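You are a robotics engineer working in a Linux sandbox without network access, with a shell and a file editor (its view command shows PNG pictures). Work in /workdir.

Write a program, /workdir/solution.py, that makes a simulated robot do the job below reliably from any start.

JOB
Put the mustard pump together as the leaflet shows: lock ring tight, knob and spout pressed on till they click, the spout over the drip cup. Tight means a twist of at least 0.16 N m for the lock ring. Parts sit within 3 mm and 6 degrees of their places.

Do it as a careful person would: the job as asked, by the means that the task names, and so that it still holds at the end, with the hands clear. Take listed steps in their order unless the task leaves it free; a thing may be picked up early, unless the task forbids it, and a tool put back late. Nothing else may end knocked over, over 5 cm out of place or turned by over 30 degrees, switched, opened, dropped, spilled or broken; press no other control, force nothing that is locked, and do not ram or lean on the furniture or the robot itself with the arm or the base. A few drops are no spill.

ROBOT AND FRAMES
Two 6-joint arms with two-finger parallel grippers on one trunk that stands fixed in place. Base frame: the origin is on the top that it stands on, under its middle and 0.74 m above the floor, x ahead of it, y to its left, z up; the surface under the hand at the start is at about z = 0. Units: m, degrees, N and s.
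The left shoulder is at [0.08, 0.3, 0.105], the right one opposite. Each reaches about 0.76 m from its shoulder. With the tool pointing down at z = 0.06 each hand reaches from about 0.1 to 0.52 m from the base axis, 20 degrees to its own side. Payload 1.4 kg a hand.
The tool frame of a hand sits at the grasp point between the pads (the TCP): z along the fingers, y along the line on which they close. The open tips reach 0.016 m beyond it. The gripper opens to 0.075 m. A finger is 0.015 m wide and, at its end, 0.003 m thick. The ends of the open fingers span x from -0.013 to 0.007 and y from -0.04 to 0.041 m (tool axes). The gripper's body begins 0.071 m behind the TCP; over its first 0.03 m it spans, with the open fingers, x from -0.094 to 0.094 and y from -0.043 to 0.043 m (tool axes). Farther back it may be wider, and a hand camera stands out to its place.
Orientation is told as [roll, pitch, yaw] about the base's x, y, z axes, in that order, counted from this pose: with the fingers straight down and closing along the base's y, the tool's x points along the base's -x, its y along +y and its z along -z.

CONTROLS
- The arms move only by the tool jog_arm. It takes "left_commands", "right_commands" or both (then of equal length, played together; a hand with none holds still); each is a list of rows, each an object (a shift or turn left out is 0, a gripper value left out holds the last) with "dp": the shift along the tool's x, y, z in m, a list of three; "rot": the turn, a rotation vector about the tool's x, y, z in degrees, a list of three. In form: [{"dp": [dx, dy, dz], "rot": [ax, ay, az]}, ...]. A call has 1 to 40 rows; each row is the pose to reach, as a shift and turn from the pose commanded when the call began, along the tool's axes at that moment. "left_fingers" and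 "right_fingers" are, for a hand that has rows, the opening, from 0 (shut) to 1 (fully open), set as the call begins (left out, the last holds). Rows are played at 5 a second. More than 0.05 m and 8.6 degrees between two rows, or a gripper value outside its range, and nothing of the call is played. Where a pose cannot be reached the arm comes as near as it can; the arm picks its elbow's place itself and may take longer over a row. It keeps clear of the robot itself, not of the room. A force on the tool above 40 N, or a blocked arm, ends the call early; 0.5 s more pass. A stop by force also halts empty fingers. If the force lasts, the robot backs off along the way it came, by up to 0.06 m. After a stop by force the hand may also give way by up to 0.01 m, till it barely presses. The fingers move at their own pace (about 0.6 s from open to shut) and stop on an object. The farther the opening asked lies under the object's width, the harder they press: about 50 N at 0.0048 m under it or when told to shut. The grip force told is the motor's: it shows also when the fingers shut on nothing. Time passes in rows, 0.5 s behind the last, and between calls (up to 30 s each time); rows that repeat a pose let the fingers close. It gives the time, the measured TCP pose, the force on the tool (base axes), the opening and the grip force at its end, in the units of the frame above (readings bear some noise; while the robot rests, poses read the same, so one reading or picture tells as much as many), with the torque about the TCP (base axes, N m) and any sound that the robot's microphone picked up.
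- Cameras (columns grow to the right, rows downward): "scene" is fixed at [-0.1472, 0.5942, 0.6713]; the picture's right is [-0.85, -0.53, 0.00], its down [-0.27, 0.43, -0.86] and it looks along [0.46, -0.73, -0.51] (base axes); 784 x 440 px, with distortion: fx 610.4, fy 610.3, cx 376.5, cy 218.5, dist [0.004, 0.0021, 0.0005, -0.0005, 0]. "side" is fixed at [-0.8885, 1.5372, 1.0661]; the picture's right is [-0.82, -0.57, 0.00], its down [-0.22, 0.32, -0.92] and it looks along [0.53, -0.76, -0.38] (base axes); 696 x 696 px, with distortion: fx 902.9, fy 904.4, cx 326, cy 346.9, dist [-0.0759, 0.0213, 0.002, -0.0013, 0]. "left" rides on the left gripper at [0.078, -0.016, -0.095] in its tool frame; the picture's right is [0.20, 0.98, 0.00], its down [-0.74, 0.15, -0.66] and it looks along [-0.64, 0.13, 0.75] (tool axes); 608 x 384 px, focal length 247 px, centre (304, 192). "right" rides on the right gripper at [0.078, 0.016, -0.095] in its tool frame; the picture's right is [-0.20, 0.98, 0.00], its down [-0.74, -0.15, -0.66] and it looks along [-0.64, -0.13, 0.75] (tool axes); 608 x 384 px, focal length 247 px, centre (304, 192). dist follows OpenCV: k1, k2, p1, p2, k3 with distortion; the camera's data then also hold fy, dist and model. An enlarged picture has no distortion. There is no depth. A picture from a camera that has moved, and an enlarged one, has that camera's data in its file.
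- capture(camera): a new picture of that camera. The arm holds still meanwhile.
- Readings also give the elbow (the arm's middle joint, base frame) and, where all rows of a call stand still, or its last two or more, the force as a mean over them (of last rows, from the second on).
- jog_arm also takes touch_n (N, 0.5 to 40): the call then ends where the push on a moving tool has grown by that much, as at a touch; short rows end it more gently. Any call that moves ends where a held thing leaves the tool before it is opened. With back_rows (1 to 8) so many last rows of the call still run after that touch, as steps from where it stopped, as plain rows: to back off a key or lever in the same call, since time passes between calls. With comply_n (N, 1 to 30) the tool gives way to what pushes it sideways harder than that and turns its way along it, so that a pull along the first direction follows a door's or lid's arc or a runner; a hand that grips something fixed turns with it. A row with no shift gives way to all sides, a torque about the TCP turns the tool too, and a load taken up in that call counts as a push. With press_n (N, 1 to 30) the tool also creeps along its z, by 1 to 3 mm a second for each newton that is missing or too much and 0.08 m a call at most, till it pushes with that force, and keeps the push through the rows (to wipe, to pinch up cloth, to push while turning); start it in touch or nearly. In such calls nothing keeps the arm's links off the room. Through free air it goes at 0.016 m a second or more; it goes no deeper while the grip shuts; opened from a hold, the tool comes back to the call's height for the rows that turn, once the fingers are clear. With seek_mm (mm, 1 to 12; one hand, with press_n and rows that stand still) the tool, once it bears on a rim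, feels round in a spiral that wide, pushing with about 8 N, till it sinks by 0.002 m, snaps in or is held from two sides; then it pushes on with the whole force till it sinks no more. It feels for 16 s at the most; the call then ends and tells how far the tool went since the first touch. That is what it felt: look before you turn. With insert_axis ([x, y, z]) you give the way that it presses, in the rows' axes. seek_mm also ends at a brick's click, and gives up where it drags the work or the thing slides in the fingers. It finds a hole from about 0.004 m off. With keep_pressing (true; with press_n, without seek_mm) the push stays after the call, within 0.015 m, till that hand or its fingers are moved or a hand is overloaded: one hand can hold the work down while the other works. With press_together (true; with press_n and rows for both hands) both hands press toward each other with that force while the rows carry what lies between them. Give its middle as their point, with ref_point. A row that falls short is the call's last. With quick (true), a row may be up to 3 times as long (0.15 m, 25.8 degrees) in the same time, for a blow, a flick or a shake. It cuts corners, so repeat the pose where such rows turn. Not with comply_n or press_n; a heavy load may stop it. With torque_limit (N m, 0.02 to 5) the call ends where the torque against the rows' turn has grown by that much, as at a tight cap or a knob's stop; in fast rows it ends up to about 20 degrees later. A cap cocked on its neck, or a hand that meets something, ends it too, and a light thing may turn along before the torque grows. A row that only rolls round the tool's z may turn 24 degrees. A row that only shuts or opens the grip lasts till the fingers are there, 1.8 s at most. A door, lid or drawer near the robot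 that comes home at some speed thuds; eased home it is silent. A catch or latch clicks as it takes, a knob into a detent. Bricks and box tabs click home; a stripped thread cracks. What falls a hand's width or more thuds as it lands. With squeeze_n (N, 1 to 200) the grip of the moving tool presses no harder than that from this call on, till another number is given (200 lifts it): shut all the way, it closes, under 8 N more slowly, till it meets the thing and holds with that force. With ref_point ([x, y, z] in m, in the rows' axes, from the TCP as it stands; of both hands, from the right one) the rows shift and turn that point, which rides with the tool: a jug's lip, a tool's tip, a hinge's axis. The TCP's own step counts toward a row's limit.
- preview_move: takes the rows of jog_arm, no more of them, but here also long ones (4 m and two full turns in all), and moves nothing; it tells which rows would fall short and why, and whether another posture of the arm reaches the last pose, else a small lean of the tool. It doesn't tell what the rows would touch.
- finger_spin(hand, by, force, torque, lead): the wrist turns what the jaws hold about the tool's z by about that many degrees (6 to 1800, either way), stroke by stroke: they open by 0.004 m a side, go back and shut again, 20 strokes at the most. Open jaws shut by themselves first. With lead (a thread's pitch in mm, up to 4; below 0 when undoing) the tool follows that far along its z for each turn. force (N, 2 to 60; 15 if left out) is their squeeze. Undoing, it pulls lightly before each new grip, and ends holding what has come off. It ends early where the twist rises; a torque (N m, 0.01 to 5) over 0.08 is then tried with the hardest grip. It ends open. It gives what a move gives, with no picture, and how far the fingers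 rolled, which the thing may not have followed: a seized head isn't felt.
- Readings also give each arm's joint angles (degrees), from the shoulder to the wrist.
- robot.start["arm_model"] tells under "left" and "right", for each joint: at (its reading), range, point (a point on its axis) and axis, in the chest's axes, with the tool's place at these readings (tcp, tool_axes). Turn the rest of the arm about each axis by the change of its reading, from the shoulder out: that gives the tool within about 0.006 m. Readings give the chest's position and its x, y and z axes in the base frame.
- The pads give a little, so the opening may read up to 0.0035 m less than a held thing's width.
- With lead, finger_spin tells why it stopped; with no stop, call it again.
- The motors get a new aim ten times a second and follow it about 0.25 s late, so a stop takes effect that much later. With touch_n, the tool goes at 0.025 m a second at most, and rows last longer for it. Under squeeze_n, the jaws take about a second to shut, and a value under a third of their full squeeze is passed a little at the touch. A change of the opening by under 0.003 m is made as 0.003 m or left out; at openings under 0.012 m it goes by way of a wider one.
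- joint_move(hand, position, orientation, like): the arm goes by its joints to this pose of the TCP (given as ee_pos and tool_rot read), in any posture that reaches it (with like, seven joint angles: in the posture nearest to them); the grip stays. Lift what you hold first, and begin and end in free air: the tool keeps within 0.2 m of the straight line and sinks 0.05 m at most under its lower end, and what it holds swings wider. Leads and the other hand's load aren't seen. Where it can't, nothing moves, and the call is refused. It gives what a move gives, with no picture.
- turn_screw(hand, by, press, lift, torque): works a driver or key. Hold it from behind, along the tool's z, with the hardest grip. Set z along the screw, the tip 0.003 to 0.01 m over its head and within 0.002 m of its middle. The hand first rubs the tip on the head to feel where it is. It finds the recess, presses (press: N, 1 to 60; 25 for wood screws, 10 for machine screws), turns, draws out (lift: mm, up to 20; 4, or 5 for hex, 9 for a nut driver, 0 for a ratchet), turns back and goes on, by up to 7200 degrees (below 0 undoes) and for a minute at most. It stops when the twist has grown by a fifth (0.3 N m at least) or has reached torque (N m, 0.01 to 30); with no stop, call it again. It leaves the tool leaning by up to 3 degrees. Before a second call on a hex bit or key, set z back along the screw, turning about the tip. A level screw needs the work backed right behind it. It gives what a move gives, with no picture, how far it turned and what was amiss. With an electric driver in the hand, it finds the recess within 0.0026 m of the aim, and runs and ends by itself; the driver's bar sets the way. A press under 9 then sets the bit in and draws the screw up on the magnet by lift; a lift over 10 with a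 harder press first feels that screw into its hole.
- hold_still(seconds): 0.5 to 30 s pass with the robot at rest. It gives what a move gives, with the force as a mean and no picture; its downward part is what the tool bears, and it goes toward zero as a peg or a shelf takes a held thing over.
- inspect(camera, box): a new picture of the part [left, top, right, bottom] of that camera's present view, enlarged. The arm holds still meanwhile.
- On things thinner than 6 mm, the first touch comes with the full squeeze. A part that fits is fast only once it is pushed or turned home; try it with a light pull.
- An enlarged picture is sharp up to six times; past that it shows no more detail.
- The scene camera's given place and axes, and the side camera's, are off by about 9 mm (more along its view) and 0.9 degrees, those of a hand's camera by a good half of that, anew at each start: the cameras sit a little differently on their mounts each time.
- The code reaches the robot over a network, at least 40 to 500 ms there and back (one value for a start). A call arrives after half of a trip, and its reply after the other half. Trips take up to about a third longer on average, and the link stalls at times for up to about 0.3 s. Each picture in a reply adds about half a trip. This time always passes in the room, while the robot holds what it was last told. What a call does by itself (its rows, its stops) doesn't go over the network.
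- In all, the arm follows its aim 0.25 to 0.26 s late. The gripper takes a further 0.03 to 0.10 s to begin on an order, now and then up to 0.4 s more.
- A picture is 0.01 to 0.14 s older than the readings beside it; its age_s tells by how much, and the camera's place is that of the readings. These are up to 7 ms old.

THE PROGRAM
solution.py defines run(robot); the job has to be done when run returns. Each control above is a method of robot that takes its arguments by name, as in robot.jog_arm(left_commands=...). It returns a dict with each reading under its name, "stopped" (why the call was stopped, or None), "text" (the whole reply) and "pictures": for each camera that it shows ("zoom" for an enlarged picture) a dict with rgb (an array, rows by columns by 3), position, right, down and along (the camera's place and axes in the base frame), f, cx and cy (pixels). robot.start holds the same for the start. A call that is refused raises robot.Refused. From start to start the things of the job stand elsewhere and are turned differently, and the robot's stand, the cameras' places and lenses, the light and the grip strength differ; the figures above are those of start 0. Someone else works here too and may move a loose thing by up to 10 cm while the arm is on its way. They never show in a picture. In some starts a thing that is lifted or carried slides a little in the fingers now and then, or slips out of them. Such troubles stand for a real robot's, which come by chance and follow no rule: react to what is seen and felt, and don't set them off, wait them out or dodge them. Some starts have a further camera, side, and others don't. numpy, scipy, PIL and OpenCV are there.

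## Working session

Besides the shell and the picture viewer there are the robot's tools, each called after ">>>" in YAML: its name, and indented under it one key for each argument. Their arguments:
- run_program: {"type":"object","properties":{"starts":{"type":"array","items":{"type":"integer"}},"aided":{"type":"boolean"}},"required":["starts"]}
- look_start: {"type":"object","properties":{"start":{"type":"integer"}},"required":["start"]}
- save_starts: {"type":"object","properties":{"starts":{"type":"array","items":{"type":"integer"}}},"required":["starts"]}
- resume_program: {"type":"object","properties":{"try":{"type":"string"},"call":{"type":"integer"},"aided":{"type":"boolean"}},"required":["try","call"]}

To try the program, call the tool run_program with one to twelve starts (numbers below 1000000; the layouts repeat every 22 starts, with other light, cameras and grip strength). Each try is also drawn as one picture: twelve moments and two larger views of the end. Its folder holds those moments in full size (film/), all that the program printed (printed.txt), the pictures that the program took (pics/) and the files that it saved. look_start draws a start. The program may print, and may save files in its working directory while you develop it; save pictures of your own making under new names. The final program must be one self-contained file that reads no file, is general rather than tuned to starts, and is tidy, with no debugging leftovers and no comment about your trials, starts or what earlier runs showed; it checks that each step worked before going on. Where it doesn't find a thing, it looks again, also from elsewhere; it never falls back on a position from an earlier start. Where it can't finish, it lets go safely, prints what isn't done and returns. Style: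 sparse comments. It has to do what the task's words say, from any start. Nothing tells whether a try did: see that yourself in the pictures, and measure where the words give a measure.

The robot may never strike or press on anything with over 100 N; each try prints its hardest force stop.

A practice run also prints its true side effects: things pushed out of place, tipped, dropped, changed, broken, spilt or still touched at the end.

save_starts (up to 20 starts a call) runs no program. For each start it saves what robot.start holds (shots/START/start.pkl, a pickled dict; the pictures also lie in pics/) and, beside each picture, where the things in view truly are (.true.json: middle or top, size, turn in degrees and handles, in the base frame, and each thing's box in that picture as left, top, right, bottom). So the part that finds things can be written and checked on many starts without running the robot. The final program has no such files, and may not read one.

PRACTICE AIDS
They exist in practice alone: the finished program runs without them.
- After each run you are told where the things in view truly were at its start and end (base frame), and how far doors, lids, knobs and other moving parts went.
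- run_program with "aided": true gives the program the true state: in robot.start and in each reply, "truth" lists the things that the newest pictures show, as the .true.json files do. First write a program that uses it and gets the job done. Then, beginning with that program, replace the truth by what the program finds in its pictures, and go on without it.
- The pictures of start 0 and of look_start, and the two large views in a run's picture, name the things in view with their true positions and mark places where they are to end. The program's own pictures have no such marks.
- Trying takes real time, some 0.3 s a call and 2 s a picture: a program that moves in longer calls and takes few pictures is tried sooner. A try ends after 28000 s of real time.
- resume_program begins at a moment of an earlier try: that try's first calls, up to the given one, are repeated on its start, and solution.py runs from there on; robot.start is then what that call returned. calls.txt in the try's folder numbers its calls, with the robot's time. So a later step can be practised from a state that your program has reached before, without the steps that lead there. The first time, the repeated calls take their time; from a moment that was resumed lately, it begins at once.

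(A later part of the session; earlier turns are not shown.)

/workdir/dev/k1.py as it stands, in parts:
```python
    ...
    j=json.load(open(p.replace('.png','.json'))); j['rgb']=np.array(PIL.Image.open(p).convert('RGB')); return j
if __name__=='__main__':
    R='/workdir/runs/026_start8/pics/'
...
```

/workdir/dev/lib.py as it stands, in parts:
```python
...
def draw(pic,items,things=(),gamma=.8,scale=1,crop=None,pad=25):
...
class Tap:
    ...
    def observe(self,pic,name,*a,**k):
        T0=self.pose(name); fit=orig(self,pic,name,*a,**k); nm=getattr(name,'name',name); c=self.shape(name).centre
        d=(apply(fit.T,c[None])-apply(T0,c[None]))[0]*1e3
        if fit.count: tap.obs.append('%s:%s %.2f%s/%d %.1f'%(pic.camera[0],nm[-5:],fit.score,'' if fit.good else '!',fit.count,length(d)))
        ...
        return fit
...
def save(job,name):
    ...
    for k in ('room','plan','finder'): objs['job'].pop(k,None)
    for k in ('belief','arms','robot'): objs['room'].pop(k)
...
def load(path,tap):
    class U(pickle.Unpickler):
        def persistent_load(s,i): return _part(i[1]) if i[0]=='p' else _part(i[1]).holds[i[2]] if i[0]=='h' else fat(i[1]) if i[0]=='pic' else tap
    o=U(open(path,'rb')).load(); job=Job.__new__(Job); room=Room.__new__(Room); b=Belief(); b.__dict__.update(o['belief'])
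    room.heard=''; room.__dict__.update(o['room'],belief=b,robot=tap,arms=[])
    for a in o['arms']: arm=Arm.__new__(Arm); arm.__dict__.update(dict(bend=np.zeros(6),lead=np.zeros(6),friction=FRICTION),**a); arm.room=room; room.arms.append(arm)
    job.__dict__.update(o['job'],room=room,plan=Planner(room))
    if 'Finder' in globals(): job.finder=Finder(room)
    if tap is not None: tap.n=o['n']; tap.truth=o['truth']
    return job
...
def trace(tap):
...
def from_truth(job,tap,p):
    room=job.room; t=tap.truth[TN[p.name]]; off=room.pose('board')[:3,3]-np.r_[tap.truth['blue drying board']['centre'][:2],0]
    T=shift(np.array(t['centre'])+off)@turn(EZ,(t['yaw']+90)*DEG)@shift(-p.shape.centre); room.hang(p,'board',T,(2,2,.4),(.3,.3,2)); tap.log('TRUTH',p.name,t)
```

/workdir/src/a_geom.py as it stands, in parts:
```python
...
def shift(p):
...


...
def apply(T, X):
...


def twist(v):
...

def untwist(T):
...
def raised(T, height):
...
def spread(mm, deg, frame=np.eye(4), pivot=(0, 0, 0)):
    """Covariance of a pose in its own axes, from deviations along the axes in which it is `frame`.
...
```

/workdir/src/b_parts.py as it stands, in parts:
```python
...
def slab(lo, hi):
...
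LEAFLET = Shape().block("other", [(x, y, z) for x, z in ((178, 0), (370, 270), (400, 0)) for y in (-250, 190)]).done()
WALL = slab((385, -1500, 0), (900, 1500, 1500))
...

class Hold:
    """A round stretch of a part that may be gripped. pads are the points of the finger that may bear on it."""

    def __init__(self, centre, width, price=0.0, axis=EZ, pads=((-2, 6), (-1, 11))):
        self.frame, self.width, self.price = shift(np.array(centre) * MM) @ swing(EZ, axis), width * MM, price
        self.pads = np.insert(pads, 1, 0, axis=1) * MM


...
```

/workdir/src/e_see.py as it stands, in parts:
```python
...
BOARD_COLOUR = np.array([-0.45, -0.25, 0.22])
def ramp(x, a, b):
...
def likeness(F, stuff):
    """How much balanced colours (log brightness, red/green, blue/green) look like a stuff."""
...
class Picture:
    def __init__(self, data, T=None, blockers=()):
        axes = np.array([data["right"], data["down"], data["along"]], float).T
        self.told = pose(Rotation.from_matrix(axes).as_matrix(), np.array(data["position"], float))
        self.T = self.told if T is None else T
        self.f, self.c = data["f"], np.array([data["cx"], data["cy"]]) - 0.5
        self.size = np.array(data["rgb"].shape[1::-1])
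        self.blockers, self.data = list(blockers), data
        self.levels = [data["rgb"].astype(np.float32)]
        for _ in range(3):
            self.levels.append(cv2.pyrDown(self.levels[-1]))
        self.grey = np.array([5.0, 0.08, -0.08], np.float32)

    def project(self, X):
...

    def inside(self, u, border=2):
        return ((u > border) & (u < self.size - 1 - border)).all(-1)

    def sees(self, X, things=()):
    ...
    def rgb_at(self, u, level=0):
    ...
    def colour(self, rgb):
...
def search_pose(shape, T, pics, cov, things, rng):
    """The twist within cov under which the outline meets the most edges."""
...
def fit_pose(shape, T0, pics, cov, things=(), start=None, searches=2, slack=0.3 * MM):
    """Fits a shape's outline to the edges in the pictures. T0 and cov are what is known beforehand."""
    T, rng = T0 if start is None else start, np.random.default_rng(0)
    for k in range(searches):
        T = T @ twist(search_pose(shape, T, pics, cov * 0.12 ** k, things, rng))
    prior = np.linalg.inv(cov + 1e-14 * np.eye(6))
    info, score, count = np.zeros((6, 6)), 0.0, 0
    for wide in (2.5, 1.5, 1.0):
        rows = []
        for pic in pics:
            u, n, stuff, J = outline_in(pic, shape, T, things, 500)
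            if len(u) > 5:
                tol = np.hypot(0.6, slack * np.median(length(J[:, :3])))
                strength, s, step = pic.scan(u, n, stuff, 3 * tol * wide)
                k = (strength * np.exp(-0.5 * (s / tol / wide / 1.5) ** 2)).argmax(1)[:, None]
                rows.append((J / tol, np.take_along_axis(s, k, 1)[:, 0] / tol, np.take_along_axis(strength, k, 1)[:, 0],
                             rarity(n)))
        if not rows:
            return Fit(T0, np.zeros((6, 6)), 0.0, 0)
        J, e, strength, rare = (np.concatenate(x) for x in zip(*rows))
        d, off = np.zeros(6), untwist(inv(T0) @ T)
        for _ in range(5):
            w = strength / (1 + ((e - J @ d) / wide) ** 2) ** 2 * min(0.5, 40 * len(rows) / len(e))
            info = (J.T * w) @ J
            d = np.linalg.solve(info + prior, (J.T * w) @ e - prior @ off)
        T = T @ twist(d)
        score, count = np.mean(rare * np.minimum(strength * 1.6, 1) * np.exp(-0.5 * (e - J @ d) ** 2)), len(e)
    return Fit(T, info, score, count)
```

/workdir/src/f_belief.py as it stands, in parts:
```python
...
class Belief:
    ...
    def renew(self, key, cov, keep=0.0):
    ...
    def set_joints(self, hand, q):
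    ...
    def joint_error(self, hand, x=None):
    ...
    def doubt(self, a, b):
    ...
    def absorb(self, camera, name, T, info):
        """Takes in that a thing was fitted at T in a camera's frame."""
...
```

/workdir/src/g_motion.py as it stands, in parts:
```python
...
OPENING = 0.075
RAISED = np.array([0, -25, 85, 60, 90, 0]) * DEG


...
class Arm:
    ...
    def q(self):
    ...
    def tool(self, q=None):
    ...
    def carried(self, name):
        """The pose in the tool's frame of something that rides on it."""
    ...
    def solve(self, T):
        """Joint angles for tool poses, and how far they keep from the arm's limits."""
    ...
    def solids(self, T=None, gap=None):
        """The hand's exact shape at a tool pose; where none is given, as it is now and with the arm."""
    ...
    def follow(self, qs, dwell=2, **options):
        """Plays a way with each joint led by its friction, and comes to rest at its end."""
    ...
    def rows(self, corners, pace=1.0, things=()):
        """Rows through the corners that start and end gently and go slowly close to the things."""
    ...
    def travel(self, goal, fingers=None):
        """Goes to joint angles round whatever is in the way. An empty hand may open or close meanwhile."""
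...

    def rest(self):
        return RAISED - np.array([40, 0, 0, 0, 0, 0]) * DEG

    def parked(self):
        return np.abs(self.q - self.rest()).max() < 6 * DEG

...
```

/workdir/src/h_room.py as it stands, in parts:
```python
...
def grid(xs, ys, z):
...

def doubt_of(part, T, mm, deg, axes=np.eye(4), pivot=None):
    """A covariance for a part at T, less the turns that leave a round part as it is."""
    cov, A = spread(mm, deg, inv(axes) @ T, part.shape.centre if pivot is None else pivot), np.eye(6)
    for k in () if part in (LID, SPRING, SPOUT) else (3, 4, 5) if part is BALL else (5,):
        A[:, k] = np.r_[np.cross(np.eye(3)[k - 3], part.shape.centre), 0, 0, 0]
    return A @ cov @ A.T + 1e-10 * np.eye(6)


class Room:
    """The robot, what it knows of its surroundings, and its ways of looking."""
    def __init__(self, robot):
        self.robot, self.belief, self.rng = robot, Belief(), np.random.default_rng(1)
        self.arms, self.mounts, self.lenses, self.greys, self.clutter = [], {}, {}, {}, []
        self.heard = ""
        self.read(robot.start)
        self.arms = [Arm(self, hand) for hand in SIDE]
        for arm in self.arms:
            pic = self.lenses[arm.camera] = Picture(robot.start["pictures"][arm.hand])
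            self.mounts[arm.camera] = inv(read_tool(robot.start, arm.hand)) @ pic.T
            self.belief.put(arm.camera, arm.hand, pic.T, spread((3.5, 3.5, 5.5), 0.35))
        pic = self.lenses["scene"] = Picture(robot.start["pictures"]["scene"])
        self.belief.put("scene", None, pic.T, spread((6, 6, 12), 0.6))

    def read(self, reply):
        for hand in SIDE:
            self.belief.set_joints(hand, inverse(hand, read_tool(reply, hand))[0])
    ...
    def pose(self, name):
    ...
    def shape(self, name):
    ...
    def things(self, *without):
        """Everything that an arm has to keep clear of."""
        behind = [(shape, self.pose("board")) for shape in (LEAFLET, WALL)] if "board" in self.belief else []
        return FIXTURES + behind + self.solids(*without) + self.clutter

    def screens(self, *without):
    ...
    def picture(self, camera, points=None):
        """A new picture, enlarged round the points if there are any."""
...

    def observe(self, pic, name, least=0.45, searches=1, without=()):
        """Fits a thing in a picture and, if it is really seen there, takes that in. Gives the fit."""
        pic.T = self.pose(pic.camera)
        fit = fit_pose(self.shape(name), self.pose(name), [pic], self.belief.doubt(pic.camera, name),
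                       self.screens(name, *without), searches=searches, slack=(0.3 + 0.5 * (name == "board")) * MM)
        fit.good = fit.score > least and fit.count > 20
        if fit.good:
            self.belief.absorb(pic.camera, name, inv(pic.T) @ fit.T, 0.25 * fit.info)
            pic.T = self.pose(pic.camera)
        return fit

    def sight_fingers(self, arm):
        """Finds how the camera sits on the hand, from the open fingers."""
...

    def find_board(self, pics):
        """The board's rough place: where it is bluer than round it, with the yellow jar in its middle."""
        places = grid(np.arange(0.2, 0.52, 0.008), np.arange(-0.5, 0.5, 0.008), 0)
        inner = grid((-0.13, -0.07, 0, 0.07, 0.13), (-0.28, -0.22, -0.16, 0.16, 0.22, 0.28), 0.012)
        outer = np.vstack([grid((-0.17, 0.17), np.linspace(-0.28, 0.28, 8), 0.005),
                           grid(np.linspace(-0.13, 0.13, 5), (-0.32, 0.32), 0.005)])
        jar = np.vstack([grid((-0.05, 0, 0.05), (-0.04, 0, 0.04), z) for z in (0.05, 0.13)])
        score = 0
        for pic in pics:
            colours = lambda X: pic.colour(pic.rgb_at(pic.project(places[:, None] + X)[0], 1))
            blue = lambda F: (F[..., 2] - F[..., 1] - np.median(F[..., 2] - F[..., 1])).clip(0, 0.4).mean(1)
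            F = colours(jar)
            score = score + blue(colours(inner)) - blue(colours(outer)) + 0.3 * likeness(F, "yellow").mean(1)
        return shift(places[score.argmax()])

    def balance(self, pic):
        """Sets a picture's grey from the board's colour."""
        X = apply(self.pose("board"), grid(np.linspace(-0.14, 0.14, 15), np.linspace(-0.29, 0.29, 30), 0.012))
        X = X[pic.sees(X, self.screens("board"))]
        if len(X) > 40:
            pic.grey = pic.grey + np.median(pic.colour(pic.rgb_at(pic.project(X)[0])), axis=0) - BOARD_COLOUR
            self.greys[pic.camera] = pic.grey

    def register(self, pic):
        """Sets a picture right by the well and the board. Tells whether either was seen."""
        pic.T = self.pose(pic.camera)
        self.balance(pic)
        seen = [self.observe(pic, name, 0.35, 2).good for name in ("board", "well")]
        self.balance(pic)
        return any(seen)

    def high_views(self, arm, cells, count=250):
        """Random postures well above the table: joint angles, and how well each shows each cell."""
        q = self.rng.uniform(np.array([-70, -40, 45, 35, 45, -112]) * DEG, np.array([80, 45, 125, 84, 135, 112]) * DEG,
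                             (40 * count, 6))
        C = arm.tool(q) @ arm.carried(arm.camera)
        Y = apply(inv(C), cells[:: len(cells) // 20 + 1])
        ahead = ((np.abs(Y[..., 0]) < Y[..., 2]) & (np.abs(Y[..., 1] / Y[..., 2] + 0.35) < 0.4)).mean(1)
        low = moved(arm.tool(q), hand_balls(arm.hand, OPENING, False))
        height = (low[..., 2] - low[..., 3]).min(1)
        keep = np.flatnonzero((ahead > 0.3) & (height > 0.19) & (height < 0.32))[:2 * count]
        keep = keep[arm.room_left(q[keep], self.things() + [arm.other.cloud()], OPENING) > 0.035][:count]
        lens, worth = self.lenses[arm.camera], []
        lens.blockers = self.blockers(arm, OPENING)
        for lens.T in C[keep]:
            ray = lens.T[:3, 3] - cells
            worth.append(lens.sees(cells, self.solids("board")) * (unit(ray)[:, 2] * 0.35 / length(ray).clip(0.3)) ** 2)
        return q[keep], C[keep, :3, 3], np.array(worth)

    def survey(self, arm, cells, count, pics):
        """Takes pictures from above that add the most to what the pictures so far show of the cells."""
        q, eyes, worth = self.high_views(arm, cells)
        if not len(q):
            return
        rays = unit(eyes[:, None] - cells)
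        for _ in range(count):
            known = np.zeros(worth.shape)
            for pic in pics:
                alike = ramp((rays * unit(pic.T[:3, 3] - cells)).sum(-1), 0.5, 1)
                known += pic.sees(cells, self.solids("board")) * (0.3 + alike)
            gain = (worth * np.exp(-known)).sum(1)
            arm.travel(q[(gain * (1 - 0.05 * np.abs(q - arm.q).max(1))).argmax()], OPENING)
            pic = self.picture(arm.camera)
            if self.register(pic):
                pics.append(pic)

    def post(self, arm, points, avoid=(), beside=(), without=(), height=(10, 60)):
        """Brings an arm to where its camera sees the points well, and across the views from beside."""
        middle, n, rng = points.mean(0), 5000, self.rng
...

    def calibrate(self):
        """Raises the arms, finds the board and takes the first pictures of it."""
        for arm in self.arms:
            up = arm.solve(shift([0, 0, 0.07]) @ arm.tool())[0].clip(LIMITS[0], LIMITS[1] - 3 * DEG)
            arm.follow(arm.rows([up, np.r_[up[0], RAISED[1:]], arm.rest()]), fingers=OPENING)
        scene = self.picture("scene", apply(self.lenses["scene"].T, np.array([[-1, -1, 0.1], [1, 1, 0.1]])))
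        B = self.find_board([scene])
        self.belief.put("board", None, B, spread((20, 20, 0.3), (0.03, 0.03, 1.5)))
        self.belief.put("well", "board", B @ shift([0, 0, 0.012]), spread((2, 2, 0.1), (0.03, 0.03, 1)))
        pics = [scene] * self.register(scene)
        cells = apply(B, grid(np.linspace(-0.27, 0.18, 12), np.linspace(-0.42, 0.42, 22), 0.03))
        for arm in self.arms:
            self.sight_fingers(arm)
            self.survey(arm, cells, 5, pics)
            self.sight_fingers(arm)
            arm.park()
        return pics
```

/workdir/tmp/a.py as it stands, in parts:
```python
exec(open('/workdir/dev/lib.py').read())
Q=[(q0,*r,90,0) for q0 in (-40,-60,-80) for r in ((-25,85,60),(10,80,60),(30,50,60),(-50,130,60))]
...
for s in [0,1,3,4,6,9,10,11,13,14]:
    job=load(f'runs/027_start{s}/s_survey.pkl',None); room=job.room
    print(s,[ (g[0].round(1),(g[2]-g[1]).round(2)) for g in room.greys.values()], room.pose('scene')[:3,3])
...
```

```bash
cd /workdir; python - <<'E'
f='src/h_room.py'; s=open(f).read()
a=s.index('    def find_board('); b=s.index('    def balance(')
s=s[:a]+'''    def spot_board(self, pic):
        """Places the board roughly, such that it and the jar cover the picture's blue and yellow."""
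        u = self.rng.uniform(0, 1, (2500, 2)) * pic.size
        u = u[pic.sees(pic.ground(u, 0.05))]
        F, rays = pic.colour(pic.rgb_at(u, 1)), pic.rays(u).astype(np.float32)
        blue, yellow = ramp(F[:, 2] - F[:, 1], 0, 0.55), likeness(F, "yellow")
        T0, root = inv(pic.T) @ self.pose("board"), np.linalg.cholesky(self.belief.doubt(pic.camera, "board"))
        best, tried, scores = np.zeros(6), np.zeros((0, 6)), np.zeros(0)
        scatter = 1.3 * np.eye(6)
        for count in (900, 400, 300, 300, 200, 200):
            z = best + self.rng.normal(size=(count, 6)) @ scatter.T
            B = inv(T0 @ twist(z @ root.T)).astype(np.float32)
            eye, d = B[:, :3, 3:], B[:, :3, :3] @ rays.T
            lo, hi = ((np.float32(corner)[:, None] * MM - eye) / d for corner in ((-65, -55, 24), (65, 55, 142)))
            jar = np.minimum(lo, hi).max(1) < np.maximum(lo, hi).min(1)
            X = np.abs(eye[:, :2] + d[:, :2] * (0.012 - eye[:, 2:]) / np.minimum(d[:, 2:], -1e-3))
            board = (X[:, 0] < 0.15) & (X[:, 1] < 0.3) & ~jar
            score = correlation(board, blue) + 0.5 * correlation(jar, yellow) - 0.003 * (z * z).sum(1)
            tried, scores = np.vstack([tried, z]), np.r_[scores, score]
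            top = tried[np.argsort(-scores)[:20]]
            best, scatter = top[:5].mean(0), 1.2 * np.linalg.cholesky(np.cov(top.T) + 1e-6 * np.eye(6))
        if scores.max() > 0.55:
            cov = root @ (3 * scatter @ scatter.T) @ root.T + spread(4, 0.6)
            self.belief.absorb(pic.camera, "board", T0 @ twist(root @ best), np.linalg.inv(cov))
        return scores.max() > 0.55

'''+s[b:]
a=s.index('    def register('); b=s.index('    def high_views(')
s=s[:a]+'''    def register(self, pic):
        """Sets a picture right by the well and the board. Tells whether either was seen."""
        pic.T = self.pose(pic.camera)
        if np.trace(self.belief.doubt("board", pic.camera)[3:, 3:]) > (1.5 * DEG) ** 2 or not self.greys:
            if not self.spot_board(pic):
                return False
            pic.T = self.pose(pic.camera)
        self.balance(pic)
        seen = [self.observe(pic, name, 0.42, 2).good for name in ("board", "well")]
        self.balance(pic)
        return any(seen)

'''+s[b:]
a=s.index('    def calibrate(')
s=s[:a]+'''    def calibrate(self):
        """Raises the arms, finds the board and takes the first pictures of it."""
        for arm in self.arms:
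            up = arm.solve(raised(arm.tool(), 0.07))[0].clip(LIMITS[0], LIMITS[1] - 3 * DEG)
            arm.follow(arm.rows([up, np.r_[up[0], RAISED[1:]], np.r_[REST[0], RAISED[1:]], REST]), fingers=OPENING)
        scene = self.overview()
        pics = [scene] * self.register(scene)
        for arm in self.arms:
            self.sight_fingers(arm)
            for count in (1, 4):
                self.survey(arm, apply(self.pose("board"), WORKTOP), count, pics)
            self.sight_fingers(arm)
            arm.park()
        return pics

    def overview(self):
        return self.picture("scene", apply(self.pose("scene"), np.array([[-1, -1, 0.1], [1, 1, 0.1]])))
'''
s=s.replace('''        self.belief.put("scene", None, pic.T, spread((6, 6, 12), 0.6))
''','''        self.belief.put("scene", None, pic.T, spread((6, 6, 12), 0.6))
        self.belief.put("board", None, shift([0.35, -0.05, 0]), spread((50, 150, 0.3), (0.03, 0.03, 1.5)))
        self.belief.put("well", "board", shift([0.35, -0.05, 0.012]), spread((2, 2, 0.1), (0.03, 0.03, 1)))
''')
s=s.replace('''        behind = [(shape, self.pose("board")) for shape in (LEAFLET, WALL)] if "board" in self.belief else []
        return FIXTURES + behind + self.solids(*without) + self.clutter
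''','''        behind = [(shape, self.pose("board")) for shape in (LEAFLET, WALL)]
        return FIXTURES + behind + self.solids(*without) + self.clutter + [(UNSEARCHED, np.eye(4))] * self.wary
''')
s=s.replace('''        self.heard = ""
''','''        self.heard, self.wary = "", True
''')
s=s.replace('''            arm.travel(q[(gain * (1 - 0.05 * np.abs(q - arm.q).max(1))).argmax()], OPENING)
''','''            k = (gain * (1 - 0.05 * np.abs(q - arm.q).max(1))).argmax()
            worth[np.abs(q - q[k]).max(1) < 20 * DEG] = 0
            try:
                arm.travel(q[k], OPENING)
            except NoWay:
                continue
''')
s=s.replace('''def doubt_of(''','''WORKTOP = grid(np.linspace(-0.27, 0.18, 12), np.linspace(-0.42, 0.42, 22), 0.03)


def correlation(marks, values):
    """Of each row of marks with the values."""
    share = marks.mean(1)
    return marks @ (values - values.mean()) / len(values) / np.sqrt(share * (1 - share) * values.var() + 1e-5)


def doubt_of(''')
open(f,'w').write(s)
f='src/b_parts.py'; s=open(f).read()
s=s.replace('''

class Hold:''','''UNSEARCHED = slab((70, -1000, 0), (700, 1000, 145))


class Hold:''')
open(f,'w').write(s)
f='src/g_motion.py'; s=open(f).read()
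s=s.replace('''RAISED = np.array([0, -25, 85, 60, 90, 0]) * DEG
''','''RAISED, REST = np.array([[0, -25, 85, 60, 90, 0], [-40, 15, 65, 60, 90, 0]]) * DEG
''').replace('''    def rest(self):
        return RAISED - np.array([40, 0, 0, 0, 0, 0]) * DEG

''','').replace('self.rest()','REST')
open(f,'w').write(s)
f='src/e_see.py'; s=open(f).read()
s=s.replace("[5.0, 0.08, -0.08]","[5.1, 0.11, -0.12]")
s=s.replace('''    def inside(self''','''    def rays(self, u):
        return np.c_[(u - self.c) / self.f, np.ones(len(u))]

    def ground(self, u, z):
        """Where the pixels' rays come down to a height, or else a point far along them."""
        d = self.rays(u) @ self.T[:3, :3].T
        return self.T[:3, 3] + d * np.clip((z - self.T[2, 3]) / np.minimum(d[:, 2:], -1e-3), 0.05, 2)

    def inside(self''')
open(f,'w').write(s)
f='dev/lib.py'; s=open(f).read()
s=s.replace("room.heard='';","room.heard=''; room.wary=False;")
open(f,'w').write(s)
E
cat > dev/replay.py <<'E'
exec(open('/workdir/dev/lib.py').read())
import PIL.Image
def loadpic(p):
    j=json.load(open(p.replace('.png','.json'))); j['rgb']=np.array(PIL.Image.open(p).convert('RGB')); return j
class Fake:
    Refused=Exception
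    def __init__(s,n): s.start=pickle.load(open(f'/workdir/shots/{n}/start.pkl','rb')); s.n=0; s.truth={}
    def capture(s,camera): return {'pictures':{camera:s.next}}
    def inspect(s,camera,box): return {'pictures':{'zoom':s.next}}
    def log(s,*a): pass
def replay(run,n,verbose=True):
    """re-registers the pictures of a survey run; gives job with .pics"""
    rb=Fake(n); job=Job(rb); room=job.room; fs=sorted(f for f in glob.glob(run+'/pics/*.png') if '/000_' not in f); job.pics=[]; out=[]
    rb.truth=load(run+'/s_survey.pkl',type('T',(),{})()).room.robot.truth
    park=np.r_[REST[0],RAISED[1:]] if '027' in run else REST
    for h in SIDE: room.belief.set_joints(h,park)
    for arm in room.arms: arm.gap=OPENING
    for k,f in enumerate(fs):
        rb.next=loadpic(f)
        if k==0: pic=room.overview()
        elif 'zoom' in f:
            arm=room.arms[int(rb.next['position'][1]<0)] if k==1 or 'zoom' in fs[k-1] else arm
            room.picture(arm.camera); room.sight_fingers(arm)
            if k>1 and 'zoom' not in fs[k-1]: room.belief.set_joints(arm.hand,park)
            continue
        else: pic=room.picture(arm.camera)
        sc=[]; orig=room.observe
        room.observe=lambda *a,**k: (lambda f:(sc.append('%.2f'%f.score),f)[1])(orig(*a,**k))
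        ok=room.register(pic); del room.observe
        out.append(pic.camera[0]+('' if ok else '!')+'/'.join(sc))
        if ok: job.pics.append(pic)
    if verbose: print(n,' '.join(out),(room.pose('board')[:2,3]-rb.truth['blue drying board']['centre'][:2])*1e3)
    return job
if __name__=='__main__':
    for n in [0,1,3,4,6,9,10,11,13,14]:
        job=replay(f'/workdir/runs/027_start{n}',n); save(job,f'/workdir/dev/sv{n}')
E
time python dev/replay.py
```

```text
0 s!0.06/0.17 l0.67/0.83 l0.64/0.58 l0.62/0.65 l0.73/0.73 l0.60/0.59 r0.58/0.70 r0.60/0.82 r0.71/0.66 r0.67/0.59 r0.64/0.70 [2.43 6.19]
1 s0.57/0.67 l0.79/0.78 l0.68/0.66 l0.71/0.68 l0.72/0.69 l0.73/0.69 r0.64/0.72 r0.63/0.96 r0.69/0.63 r0.46/0.66 r0.70/0.73 [-1.58 -2.36]
3 s0.65/0.70 l0.74/0.67 l0.45/0.61 l0.55/0.59 l0.54/0.64 l0.78/0.76 r0.73/0.00 r0.57/0.71 r0.66/0.88 r0.41/0.61 r0.64/0.67 [ 4.47 -2.22]
4 s0.57/0.61 l0.62/0.72 l0.73/0.62 l0.49/0.75 l0.55/0.65 l0.68/0.62 r0.65/0.68 r0.65/0.68 r0.59/0.68 r0.73/0.61 r0.72/0.59 [ 7.13 -1.5 ]
6 s0.61/0.67 l!0.35/0.00 l!0.32/0.00 l!0.34/0.00 l!0.36/0.00 l!0.25/0.39 r0.64/0.74 r0.65/0.70 r0.58/0.72 r0.66/0.67 r0.64/0.69 [ 8.17 -3.28]
9 s0.71/0.67 l0.46/0.32 l!0.39/0.23 l!0.14/0.13 l0.49/0.56 l0.52/0.53 r0.36/0.44 r!0.40/0.39 r!0.29/0.41 r0.28/0.45 r0.39/0.43 [15.57 -6.44]
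10 s0.64/0.96 l0.80/0.57 l0.65/0.67 l0.65/0.68 l0.80/0.68 l0.71/0.81 r0.68/0.68 r0.77/0.63 r0.44/0.65 r0.50/0.66 r0.46/0.67 [-13.9   -8.58]
11 s0.46/0.49 l0.39/0.65 l0.65/0.61 l0.58/0.61 l0.55/0.78 l0.49/0.53 r0.69/0.68 r0.57/0.79 r0.58/0.65 r0.76/0.66 r0.57/0.75 [ 0.61 -0.62]
13 s0.56/0.65 l0.68/0.55 l0.59/0.63 l0.74/0.70 l0.67/0.60 l0.65/0.38 r0.77/0.73 r0.62/0.70 r0.64/0.61 r0.53/0.81 r0.78/0.00 [-1.67 -0.46]
14 s0.57/0.65 l0.76/0.84 l0.59/0.61 l0.71/0.76 l0.77/0.00 l0.66/0.62 r0.45/0.67 r!0.27/0.29 r0.42/0.61 r0.51/0.54 r0.55/0.55 [0.61 7.78]/workdir/src/h_room.py:140: RuntimeWarning: divide by zero encountered in divide
  lo, hi = ((np.float32(corner)[:, None] * MM - eye) / d for corner in ((-65, -55, 24), (65, 55, 142)))

real	0m16.448s
user	0m30.899s
sys	0m0.920s
```

```bash
cd /workdir; cat > tmp/a.py <<'E'
exec(open('/workdir/dev/replay.py').read().split("if __name__")[0])
ims=[]
orig=Room.register
def reg(self,pic):
    r=orig(self,pic); ims.append(cv2.resize(draw(pic,[(BOARD,self.pose('board')),(WELL,self.pose('well'))],scale=1.6),(608,384),interpolation=cv2.INTER_AREA)); return r
Room.register=reg
so=Room.sight_fingers
def sf(self,arm):
    r=so(self,arm); print(arm.hand,r,untwist(inv(self.mounts[arm.camera])@arm.carried(arm.camera))*[1e3,1e3,1e3,57,57,57],self.belief.joint_error(arm.hand)/DEG); return r
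Room.sight_fingers=sf
replay('/workdir/runs/027_start6',6); a=[ims[1],ims[4],ims[5]]; ims.clear()
replay('/workdir/runs/027_start9',9); b=[ims[1],ims[2],ims[7]]
cv2.imwrite('tmp/m.jpg',np.vstack([np.hstack(a),np.hstack(b)]))
E
python tmp/a.py
```

```text
left True [ 0.06 -2.03 -8.24 -0.1  -0.04 -0.2 ] [0. 0. 0. 0. 0. 0.]
left True [ 0.19 -2.17 -8.36 -0.2  -0.1  -0.23] [-0.74 -0.1  -0.41 -0.29 -0.12  0.42]
right True [ -2.29  -1.95 -10.61  -0.13   0.16   0.4 ] [-0.  0. -0.  0. -0. -0.]
right True [ -1.97  -2.03 -10.6   -0.2    0.05   0.41] [-0.24  0.16 -0.56 -1.29  0.73 -1.22]
6 s0.61/0.67 l!0.35/0.00 l!0.32/0.00 l!0.34/0.00 l!0.36/0.00 l!0.25/0.39 r0.64/0.74 r0.65/0.70 r0.58/0.72 r0.66/0.67 r0.64/0.69 [ 8.17 -3.28]
left True [-2.3  -1.96  3.11  0.25 -0.15 -0.04] [-0. -0.  0. -0. -0.  0.]
left True [-2.39 -1.65  3.03  0.39 -0.12 -0.04] [ 0.65  0.78 -1.44 -4.93 -0.52  2.29]
right True [-3.81  3.83  2.7  -0.34 -0.12 -0.21] [-0. -0. -0. -0. -0. -0.]
right True [-3.93  3.72  2.7  -0.42 -0.07 -0.26] [-0.4   0.29 -1.48  0.11 -1.35 -3.25]
9 s0.71/0.67 l0.46/0.32 l!0.39/0.23 l!0.14/0.13 l0.49/0.56 l0.52/0.53 r0.36/0.44 r!0.40/0.39 r!0.29/0.41 r0.28/0.45 r0.39/0.43 [15.57 -6.44]
```

View /workdir/tmp/m.jpg

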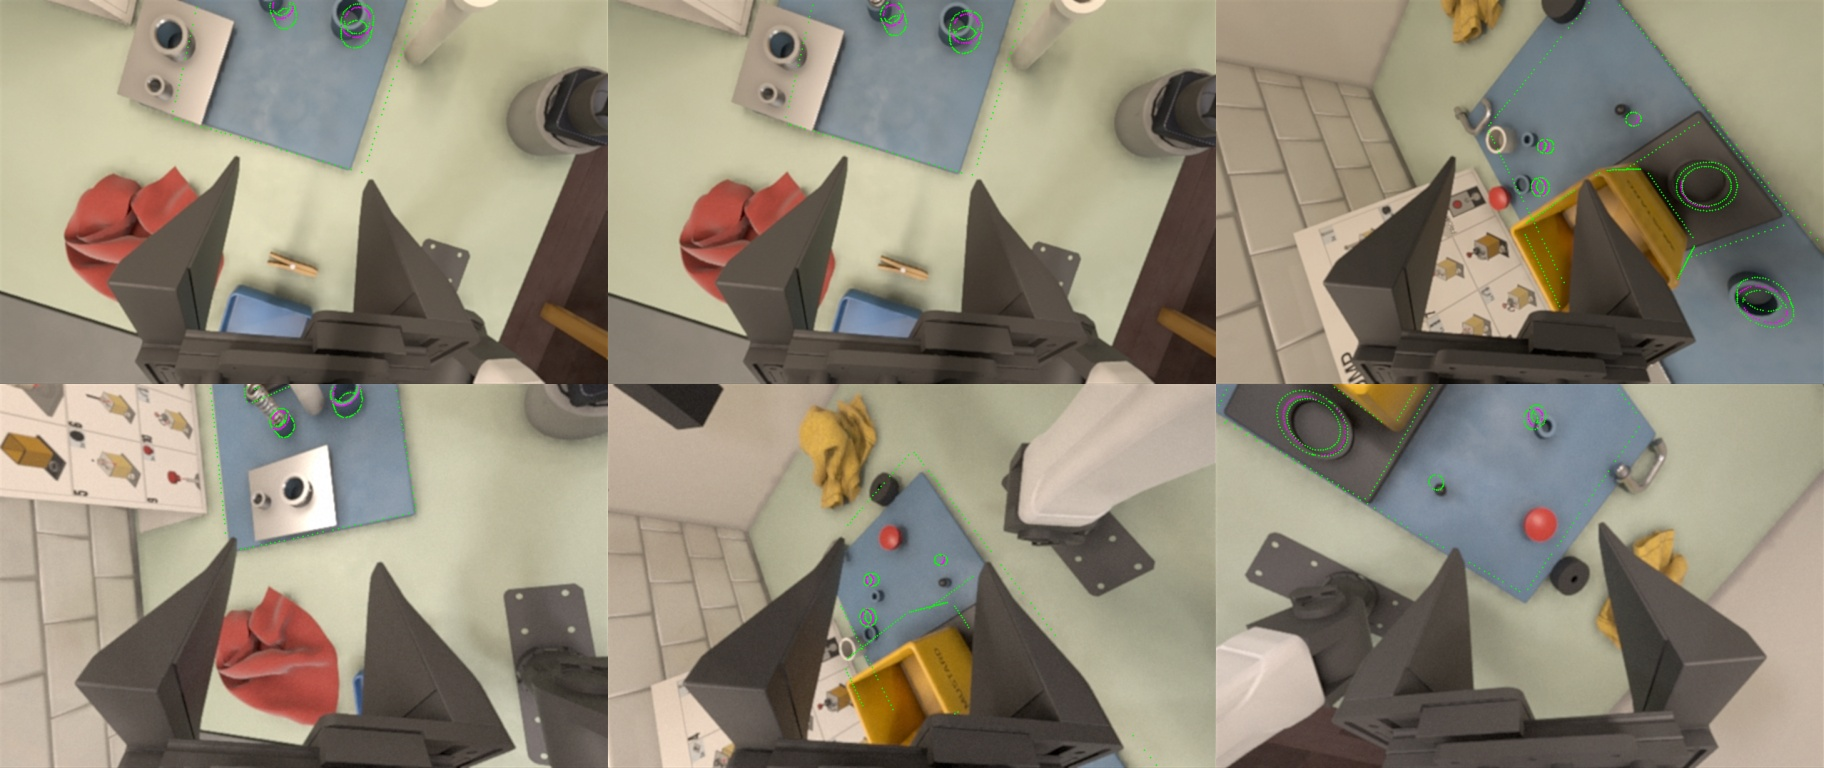

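```bash
cd /workdir; python - <<'E'
f='src/h_room.py'; s=open(f).read()
a=s.index('        if scores.max() > 0.55:'); b=s.index('    def high_views(')
s=s[:a]+'''        return T0 @ twist(root @ best)

    def balance(self, pic, board):
        """Sets a picture's grey from the board's colour."""
        X = apply(board, grid(np.linspace(-0.14, 0.14, 15), np.linspace(-0.29, 0.29, 30), 0.012))
        X = X[pic.sees(X, [(WELL, board @ shift([0, 0, 0.012]))])]
        if len(X) > 40:
            pic.grey = pic.grey + np.median(pic.colour(pic.rgb_at(pic.project(X)[0])), axis=0) - BOARD_COLOUR

    def register(self, pic):
        """Sets a picture right by the well and the board. Tells whether either was seen."""
        pic.T = self.pose(pic.camera)
        unsure = np.trace(self.belief.doubt("board", pic.camera)[3:, 3:]) > (1.2 * DEG) ** 2 or not self.greys
        board = self.spot_board(pic) if unsure else inv(pic.T) @ self.pose("board")
        self.balance(pic, pic.T @ board)
        seen = False
        for name in ("well", "board", "well"):
            hint = board @ inv(self.pose("board")) @ self.pose(name) if unsure and not seen else None
            seen |= self.observe(pic, name, 0.5 if unsure else 0.42, 2, hint=hint).good
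        if seen:
            self.balance(pic, self.pose("board"))
            self.greys[pic.camera] = pic.grey
        return seen

'''+s[b:]
s=s.replace('''"""Places the board roughly, such that it and the jar cover the picture's blue and yellow."""''','''"""The board's rough pose before a camera: where it and the jar cover the picture's blue and yellow."""''')
s=s.replace("B[:, :3, :3] @ rays.T\n","B[:, :3, :3] @ rays.T + 1e-9\n")
a=s.index('    def observe('); b=s.index('        fit.good =')
s=s[:a]+'''    def observe(self, pic, name, least=0.45, searches=1, without=(), hint=None):
        """Fits a thing in a picture and, if it is really seen there, takes that in. Gives the fit.

        hint is a rough pose of the thing before the camera, from which to search."""
        pic.T = self.pose(pic.camera)
        cov, start = self.belief.doubt(pic.camera, name), None
        if hint is not None:
            start = pic.T @ hint, np.linalg.inv(np.linalg.inv(cov) + np.linalg.inv(spread(10, 2, pivot=inv(hint)[:3, 3] / 2)))
        fit = fit_pose(self.shape(name), self.pose(name), [pic], cov, self.screens(name, *without), start, searches,
                       (0.3 + 0.5 * (name == "board")) * MM)
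'''+s[b:]
s=s.replace('''            if self.register(pic):
                pics.append(pic)
''','''            if self.register(pic):
                pics.append(pic)
            else:
                self.belief.renew(arm.hand, np.diag(JOINT_OFFSETS ** 2) / 4, 1.0)
''')
s=s.replace('''            for count in (1, 4):
                self.survey(arm, apply(self.pose("board"), WORKTOP), count, pics)
''','''            self.survey(arm, apply(self.pose("board"), LANDMARKS), 1, pics)
            self.survey(arm, apply(self.pose("board"), WORKTOP), 4, pics)
''')
s=s.replace('''22), 0.03)
''','''22), 0.03)
LANDMARKS = np.vstack([grid((-0.15, 0.15), np.linspace(-0.3, 0.3, 7), 0.02), grid((-0.07, 0, 0.07), (-0.06, 0, 0.06), 0.15),
                       grid((-0.15, -0.07, 0.08), (-0.07, 0.07), 0.03)])
''')
open(f,'w').write(s)
f='src/e_see.py'; s=open(f).read()
s=s.replace('''    """Fits a shape's outline to the edges in the pictures. T0 and cov are what is known beforehand."""
    T, rng = T0 if start is None else start, np.random.default_rng(0)
    for k in range(searches):
        T = T @ twist(search_pose(shape, T, pics, cov * 0.12 ** k, things, rng))''','''    """Fits a shape's outline to the edges in the pictures. T0 and cov are what is known beforehand.

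    start is another pose and covariance to search from."""
    (T, near), rng = start or (T0, cov), np.random.default_rng(0)
    for k in range(searches):
        T = T @ twist(search_pose(shape, T, pics, near * 0.12 ** k, things, rng))''')
open(f,'w').write(s)
E
time python dev/replay.py
```

```text
0 s!0.25/0.23/0.25 l0.76/0.69/0.83 l0.58/0.65/0.58 l0.67/0.63/0.68 l0.82/0.29/0.82 l0.57/0.63/0.58 r0.68/0.62/0.69 r0.81/0.58/0.85 r0.67/0.71/0.67 r0.59/0.67/0.60 r0.68/0.59/0.71 [2.85 6.21]
1 s0.71/0.55/0.71 l0.45/0.79/0.78 l0.66/0.70/0.67 l0.68/0.72/0.69 l0.69/0.72/0.70 l0.70/0.72/0.70 r0.70/0.67/0.72 r0.96/0.64/0.96 r0.64/0.68/0.66 r0.67/0.48/0.68 r0.73/0.70/0.74 [-1.14 -2.45]
3 s0.61/0.65/0.70 l0.79/0.69/0.79 l0.53/0.38/0.55 l0.55/0.35/0.56 l0.49/0.41/0.50 l0.71/0.75/0.75 r0.00/0.73/0.00 r0.74/0.59/0.74 r0.69/0.55/0.73 r0.62/0.44/0.60 r0.66/0.59/0.66 [ 2.5  -3.13]
4 s0.73/0.57/0.65 l0.00/0.78/0.98 l0.64/0.84/0.62 l0.70/0.57/0.75 l0.65/0.59/0.66 l0.62/0.68/0.62 r0.68/0.65/0.68 r0.70/0.64/0.69 r0.70/0.55/0.71 r0.61/0.73/0.61 r0.60/0.44/0.62 [ 7.76 -1.28]
6 s0.66/0.63/0.61 l!0.00/0.46/0.00 l0.00/0.81/0.00 l0.00/0.81/0.00 l0.00/0.81/0.00 l0.60/0.49/0.61 r0.74/0.65/0.75 r0.69/0.61/0.68 r0.64/0.45/0.69 r0.67/0.66/0.68 r0.69/0.63/0.70 [2.19 7.26]
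9 s0.68/0.69/0.67 l0.00/0.59/0.43 l0.67/0.50/0.71 l0.49/0.36/0.52 l0.48/0.46/0.43 l0.56/0.55/0.49 r!0.44/0.47/0.44 r0.62/0.65/0.61 r0.43/0.29/0.44 r0.49/0.51/0.55 r0.56/0.62/0.57 [  5.05 -10.26]
10 s0.97/0.68/0.96 l0.00/0.83/0.55 l0.61/0.67/0.68 l0.70/0.62/0.67 l0.70/0.80/0.63 l0.81/0.71/0.83 r0.67/0.73/0.69 r0.52/0.43/0.48 r0.65/0.51/0.66 r0.67/0.47/0.67 r0.67/0.46/0.68 [-12.92  -8.52]
11 s0.93/0.47/0.67 l!0.00/0.43/0.00 l0.63/0.66/0.63 l0.68/0.57/0.68 l0.77/0.55/0.77 l0.51/0.50/0.53 r0.67/0.68/0.68 r0.79/0.53/0.80 r0.65/0.59/0.65 r0.64/0.76/0.61 r0.75/0.59/0.76 [ 1.55 -1.38]
13 s0.74/0.55/0.65 l0.00/0.71/0.46 l0.64/0.59/0.65 l0.62/0.71/0.69 l0.60/0.67/0.61 l0.60/0.57/0.53 r0.73/0.76/0.73 r0.68/0.62/0.70 r0.61/0.67/0.61 r0.87/0.53/0.83 r0.00/0.78/0.00 [-1.56 -0.83]
14 s0.74/0.54/0.73 l0.82/0.77/0.83 l0.64/0.46/0.65 l0.69/0.67/0.74 l0.00/0.77/0.00 l0.61/0.62/0.57 r0.71/0.47/0.73 r!0.44/0.48/0.44 r0.53/0.47/0.61 r0.52/0.48/0.53 r0.53/0.53/0.59 [0.39 8.34]
real	0m22.526s
user	0m42.383s
sys	0m0.908s
```

```bash
cd /workdir; cat > tmp/a.py <<'E'
exec(open('/workdir/dev/replay.py').read().split("if __name__")[0])
JOINT_PLAY*=2.5
orig=Room.register
def reg(self,pic):
    r=orig(self,pic)
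    if pic.camera!='scene': h=pic.camera.split()[0]; print('   ',h[0],np.round(self.belief.q[h]/DEG).astype(int),self.belief.joint_error(h)/DEG)
    return r
Room.register=reg
for n in (3,9,10,14): replay(f'/workdir/runs/027_start{n}',n)
E
OMP_NUM_THREADS=1 OPENBLAS_NUM_THREADS=1 python tmp/a.py
```

```text
    l [ 64 -13 109  80 133 -80] [ 0.02  0.11 -0.24  0.22 -0.85  0.47]
    l [40  8 84 66 67 93] [ 0.21 -0.03 -0.04  0.16 -0.24  0.23]
    l [ 78  15  66  76 103  78] [ 0.14  0.45 -0.08  0.49 -0.34  0.13]
    l [19 17 68 77 54 85] [ 0.    0.47 -0.83  0.43 -0.51  0.21]
    l [ -1 -26 117  72  54  97] [ 0.06  0.64 -1.05  0.29 -0.88  0.3 ]
    r [-40   2  88  77  65  89] [-0.15  0.13 -0.05 -0.29  1.45 -1.68]
    r [-33  -5  89  82  47 103] [ 0.24  0.02  0.04 -0.01  2.72 -1.31]
    r [  34  -24  111   75  127 -102] [ 0.61 -0.15 -0.04 -0.61  2.71 -1.24]
    r [  33    9   57   74   80 -112] [ 0.66 -0.25  0.05 -0.19  2.9  -1.3 ]
    r [-50 -22  99  75  67 -92] [ 0.6   0.08  0.2  -0.3   2.62 -1.09]
3 s0.61/0.65/0.70 l0.72/0.75/0.68 l0.64/0.50/0.64 l0.65/0.55/0.63 l0.63/0.54/0.64 l0.75/0.79/0.76 r0.00/0.74/0.00 r0.72/0.60/0.74 r0.90/0.65/0.88 r0.62/0.46/0.61 r0.69/0.64/0.68 [ 4.62 -2.06]
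    l [ -3 -19 110  82  46  64] [-0.14 -0.84 -1.07 -1.5  -0.14 -0.67]
    l [ 69  30  56  50  72 108] [ 0.29  0.05 -1.18 -4.95  0.55  2.99]
    l [71 -4 85 70 77 74] [ 0.46 -0.13 -1.4  -4.05  0.21  1.57]
    l [  73   13   86   58  127 -110] [ 0.23  0.75 -0.94 -4.94  0.69  1.46]
    l [ 28  -3  75  83  89 -81] [ 0.04  0.33 -1.45 -5.11 -0.03  1.41]
    r [-38   3  93  82  55 100] [-0.  0. -0. -0.  0. -0.]
    r [-54 -29 111  83  69  80] [ 0.62  0.64  0.8  -1.31 -1.9  -1.42]
    r [-33  -5  90  82  47 103] [ 0.59  0.59  0.77 -1.26 -1.8  -1.25]
    r [-39 -15  93  79  56  87] [ 0.28  0.89 -0.43 -0.27  0.03 -1.7 ]
    r [-27 -28  95  83  87  99] [ 0.04  1.21 -0.57  0.73  0.19 -2.08]
9 s0.68/0.69/0.67 l0.00/0.58/0.42 l0.61/0.36/0.61 l0.54/0.44/0.57 l0.61/0.67/0.63 l0.58/0.55/0.52 r!0.45/0.46/0.45 r0.61/0.61/0.61 r!0.49/0.27/0.49 r0.52/0.55/0.55 r0.56/0.64/0.57 [ 7.86 -8.9 ]
    l [ 17  -6 104  75  54 111] [-0.41  0.08 -0.14 -0.05 -0.12  2.53]
    l [ 70  15  59  72  94 102] [-0.37  0.6   0.    0.45 -0.08  1.62]
    l [ 70  32  55  50  72 109] [-0.49  0.94  0.11  0.05 -0.15  1.57]
    l [ -2 -20 112  81  46  64] [-0.44  0.63 -0.34  0.21 -0.6   1.98]
    l [  73   14   86   57  127 -110] [-0.53  0.44  0.38  0.11 -0.01  1.68]
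    r [-38   4  92  82  55 100] [ 0.87  0.77 -0.03  2.38  0.78 -1.71]
    r [-54 -29 110  84  69  80] [ 0.13  0.    1.49  2.97  0.49 -2.46]
    r [ 41 -26 104  71 109 -76] [-0.52 -0.07  1.7   2.81  1.72 -3.59]
    r [ 41 -26 104  71 109 -76] [-0.46 -0.13  1.65  2.83  1.58 -3.66]
    r [ 41 -26 104  71 109 -76] [-0.44 -0.14  1.68  2.83  1.62 -3.61]
10 s0.97/0.68/0.96 l0.81/0.83/0.55 l0.63/0.70/0.69 l0.71/0.64/0.66 l0.67/0.80/0.64 l0.82/0.74/0.83 r0.67/0.73/0.68 r0.58/0.78/0.62 r0.68/0.50/0.68 r0.68/0.46/0.68 r0.68/0.46/0.69 [-12.1   -7.82]
    l [  7  -6 106  62  48  88] [ 0.39  0.27  0.09  0.85  1.41 -2.57]
    l [53 35 50 49 67 92] [ 0.3  -0.05  0.29  2.23  1.5  -3.46]
    l [21 22 78 72 47 97] [ 0.3   0.2   0.37  1.51  1.06 -3.24]
    l [  4 -16  99  68  59  82] [ 0.31  0.09  0.36  1.73  0.86 -3.32]
    l [70 18 54 75 74 60] [ 0.47  0.1   0.03  2.91  1.55 -3.72]
    r [-38   3  92  82  55 100] [ 0.36 -0.97  1.54 -0.19  2.21 -1.6 ]
    r [  29    2   85   69   99 -106] [ 0.98 -0.68  0.69 -1.11  1.96  0.09]
    r [  33  -24  111   76  126 -103] [ 1.39 -0.77  0.25 -1.32  2.08 -0.47]
    r [  29    1   86   69   99 -106] [ 2.01 -0.9   0.32 -1.15  2.63 -0.18]
    r [ 75 -10  93  84  89  87] [ 2.02 -0.32  0.09 -1.37  3.6  -0.79]
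14 s0.74/0.54/0.73 l0.82/0.78/0.83 l0.67/0.49/0.67 l0.70/0.73/0.70 l0.00/0.77/0.00 l0.67/0.57/0.68 r0.68/0.51/0.70 r0.48/0.54/0.50 r0.63/0.48/0.64 r0.53/0.51/0.55 r0.57/0.58/0.62 [1.84 5.48]
```

```bash
cd /workdir; cat > tmp/a.py <<'E'
exec(open('/workdir/dev/replay.py').read().split("if __name__")[0])
JOINT_PLAY*=2.5
ims=[]
orig=Room.register
def reg(self,pic):
    r=orig(self,pic); ims.append(draw(pic,[(BOARD,self.pose('board')),(WELL,self.pose('well'))],crop=900,pad=5)); return r
Room.register=reg
replay('/workdir/runs/027_start9',9); a=[ims[2],ims[8]]; ims.clear()
cv2.imwrite('tmp/m.jpg',np.hstack(a))
E
python tmp/a.py
```

```text
9 s0.68/0.69/0.67 l0.00/0.58/0.42 l0.61/0.36/0.61 l0.54/0.44/0.57 l0.61/0.67/0.63 l0.58/0.55/0.52 r!0.45/0.46/0.45 r0.61/0.61/0.61 r!0.49/0.27/0.49 r0.52/0.55/0.55 r0.56/0.64/0.57 [ 7.86 -8.9 ]
```

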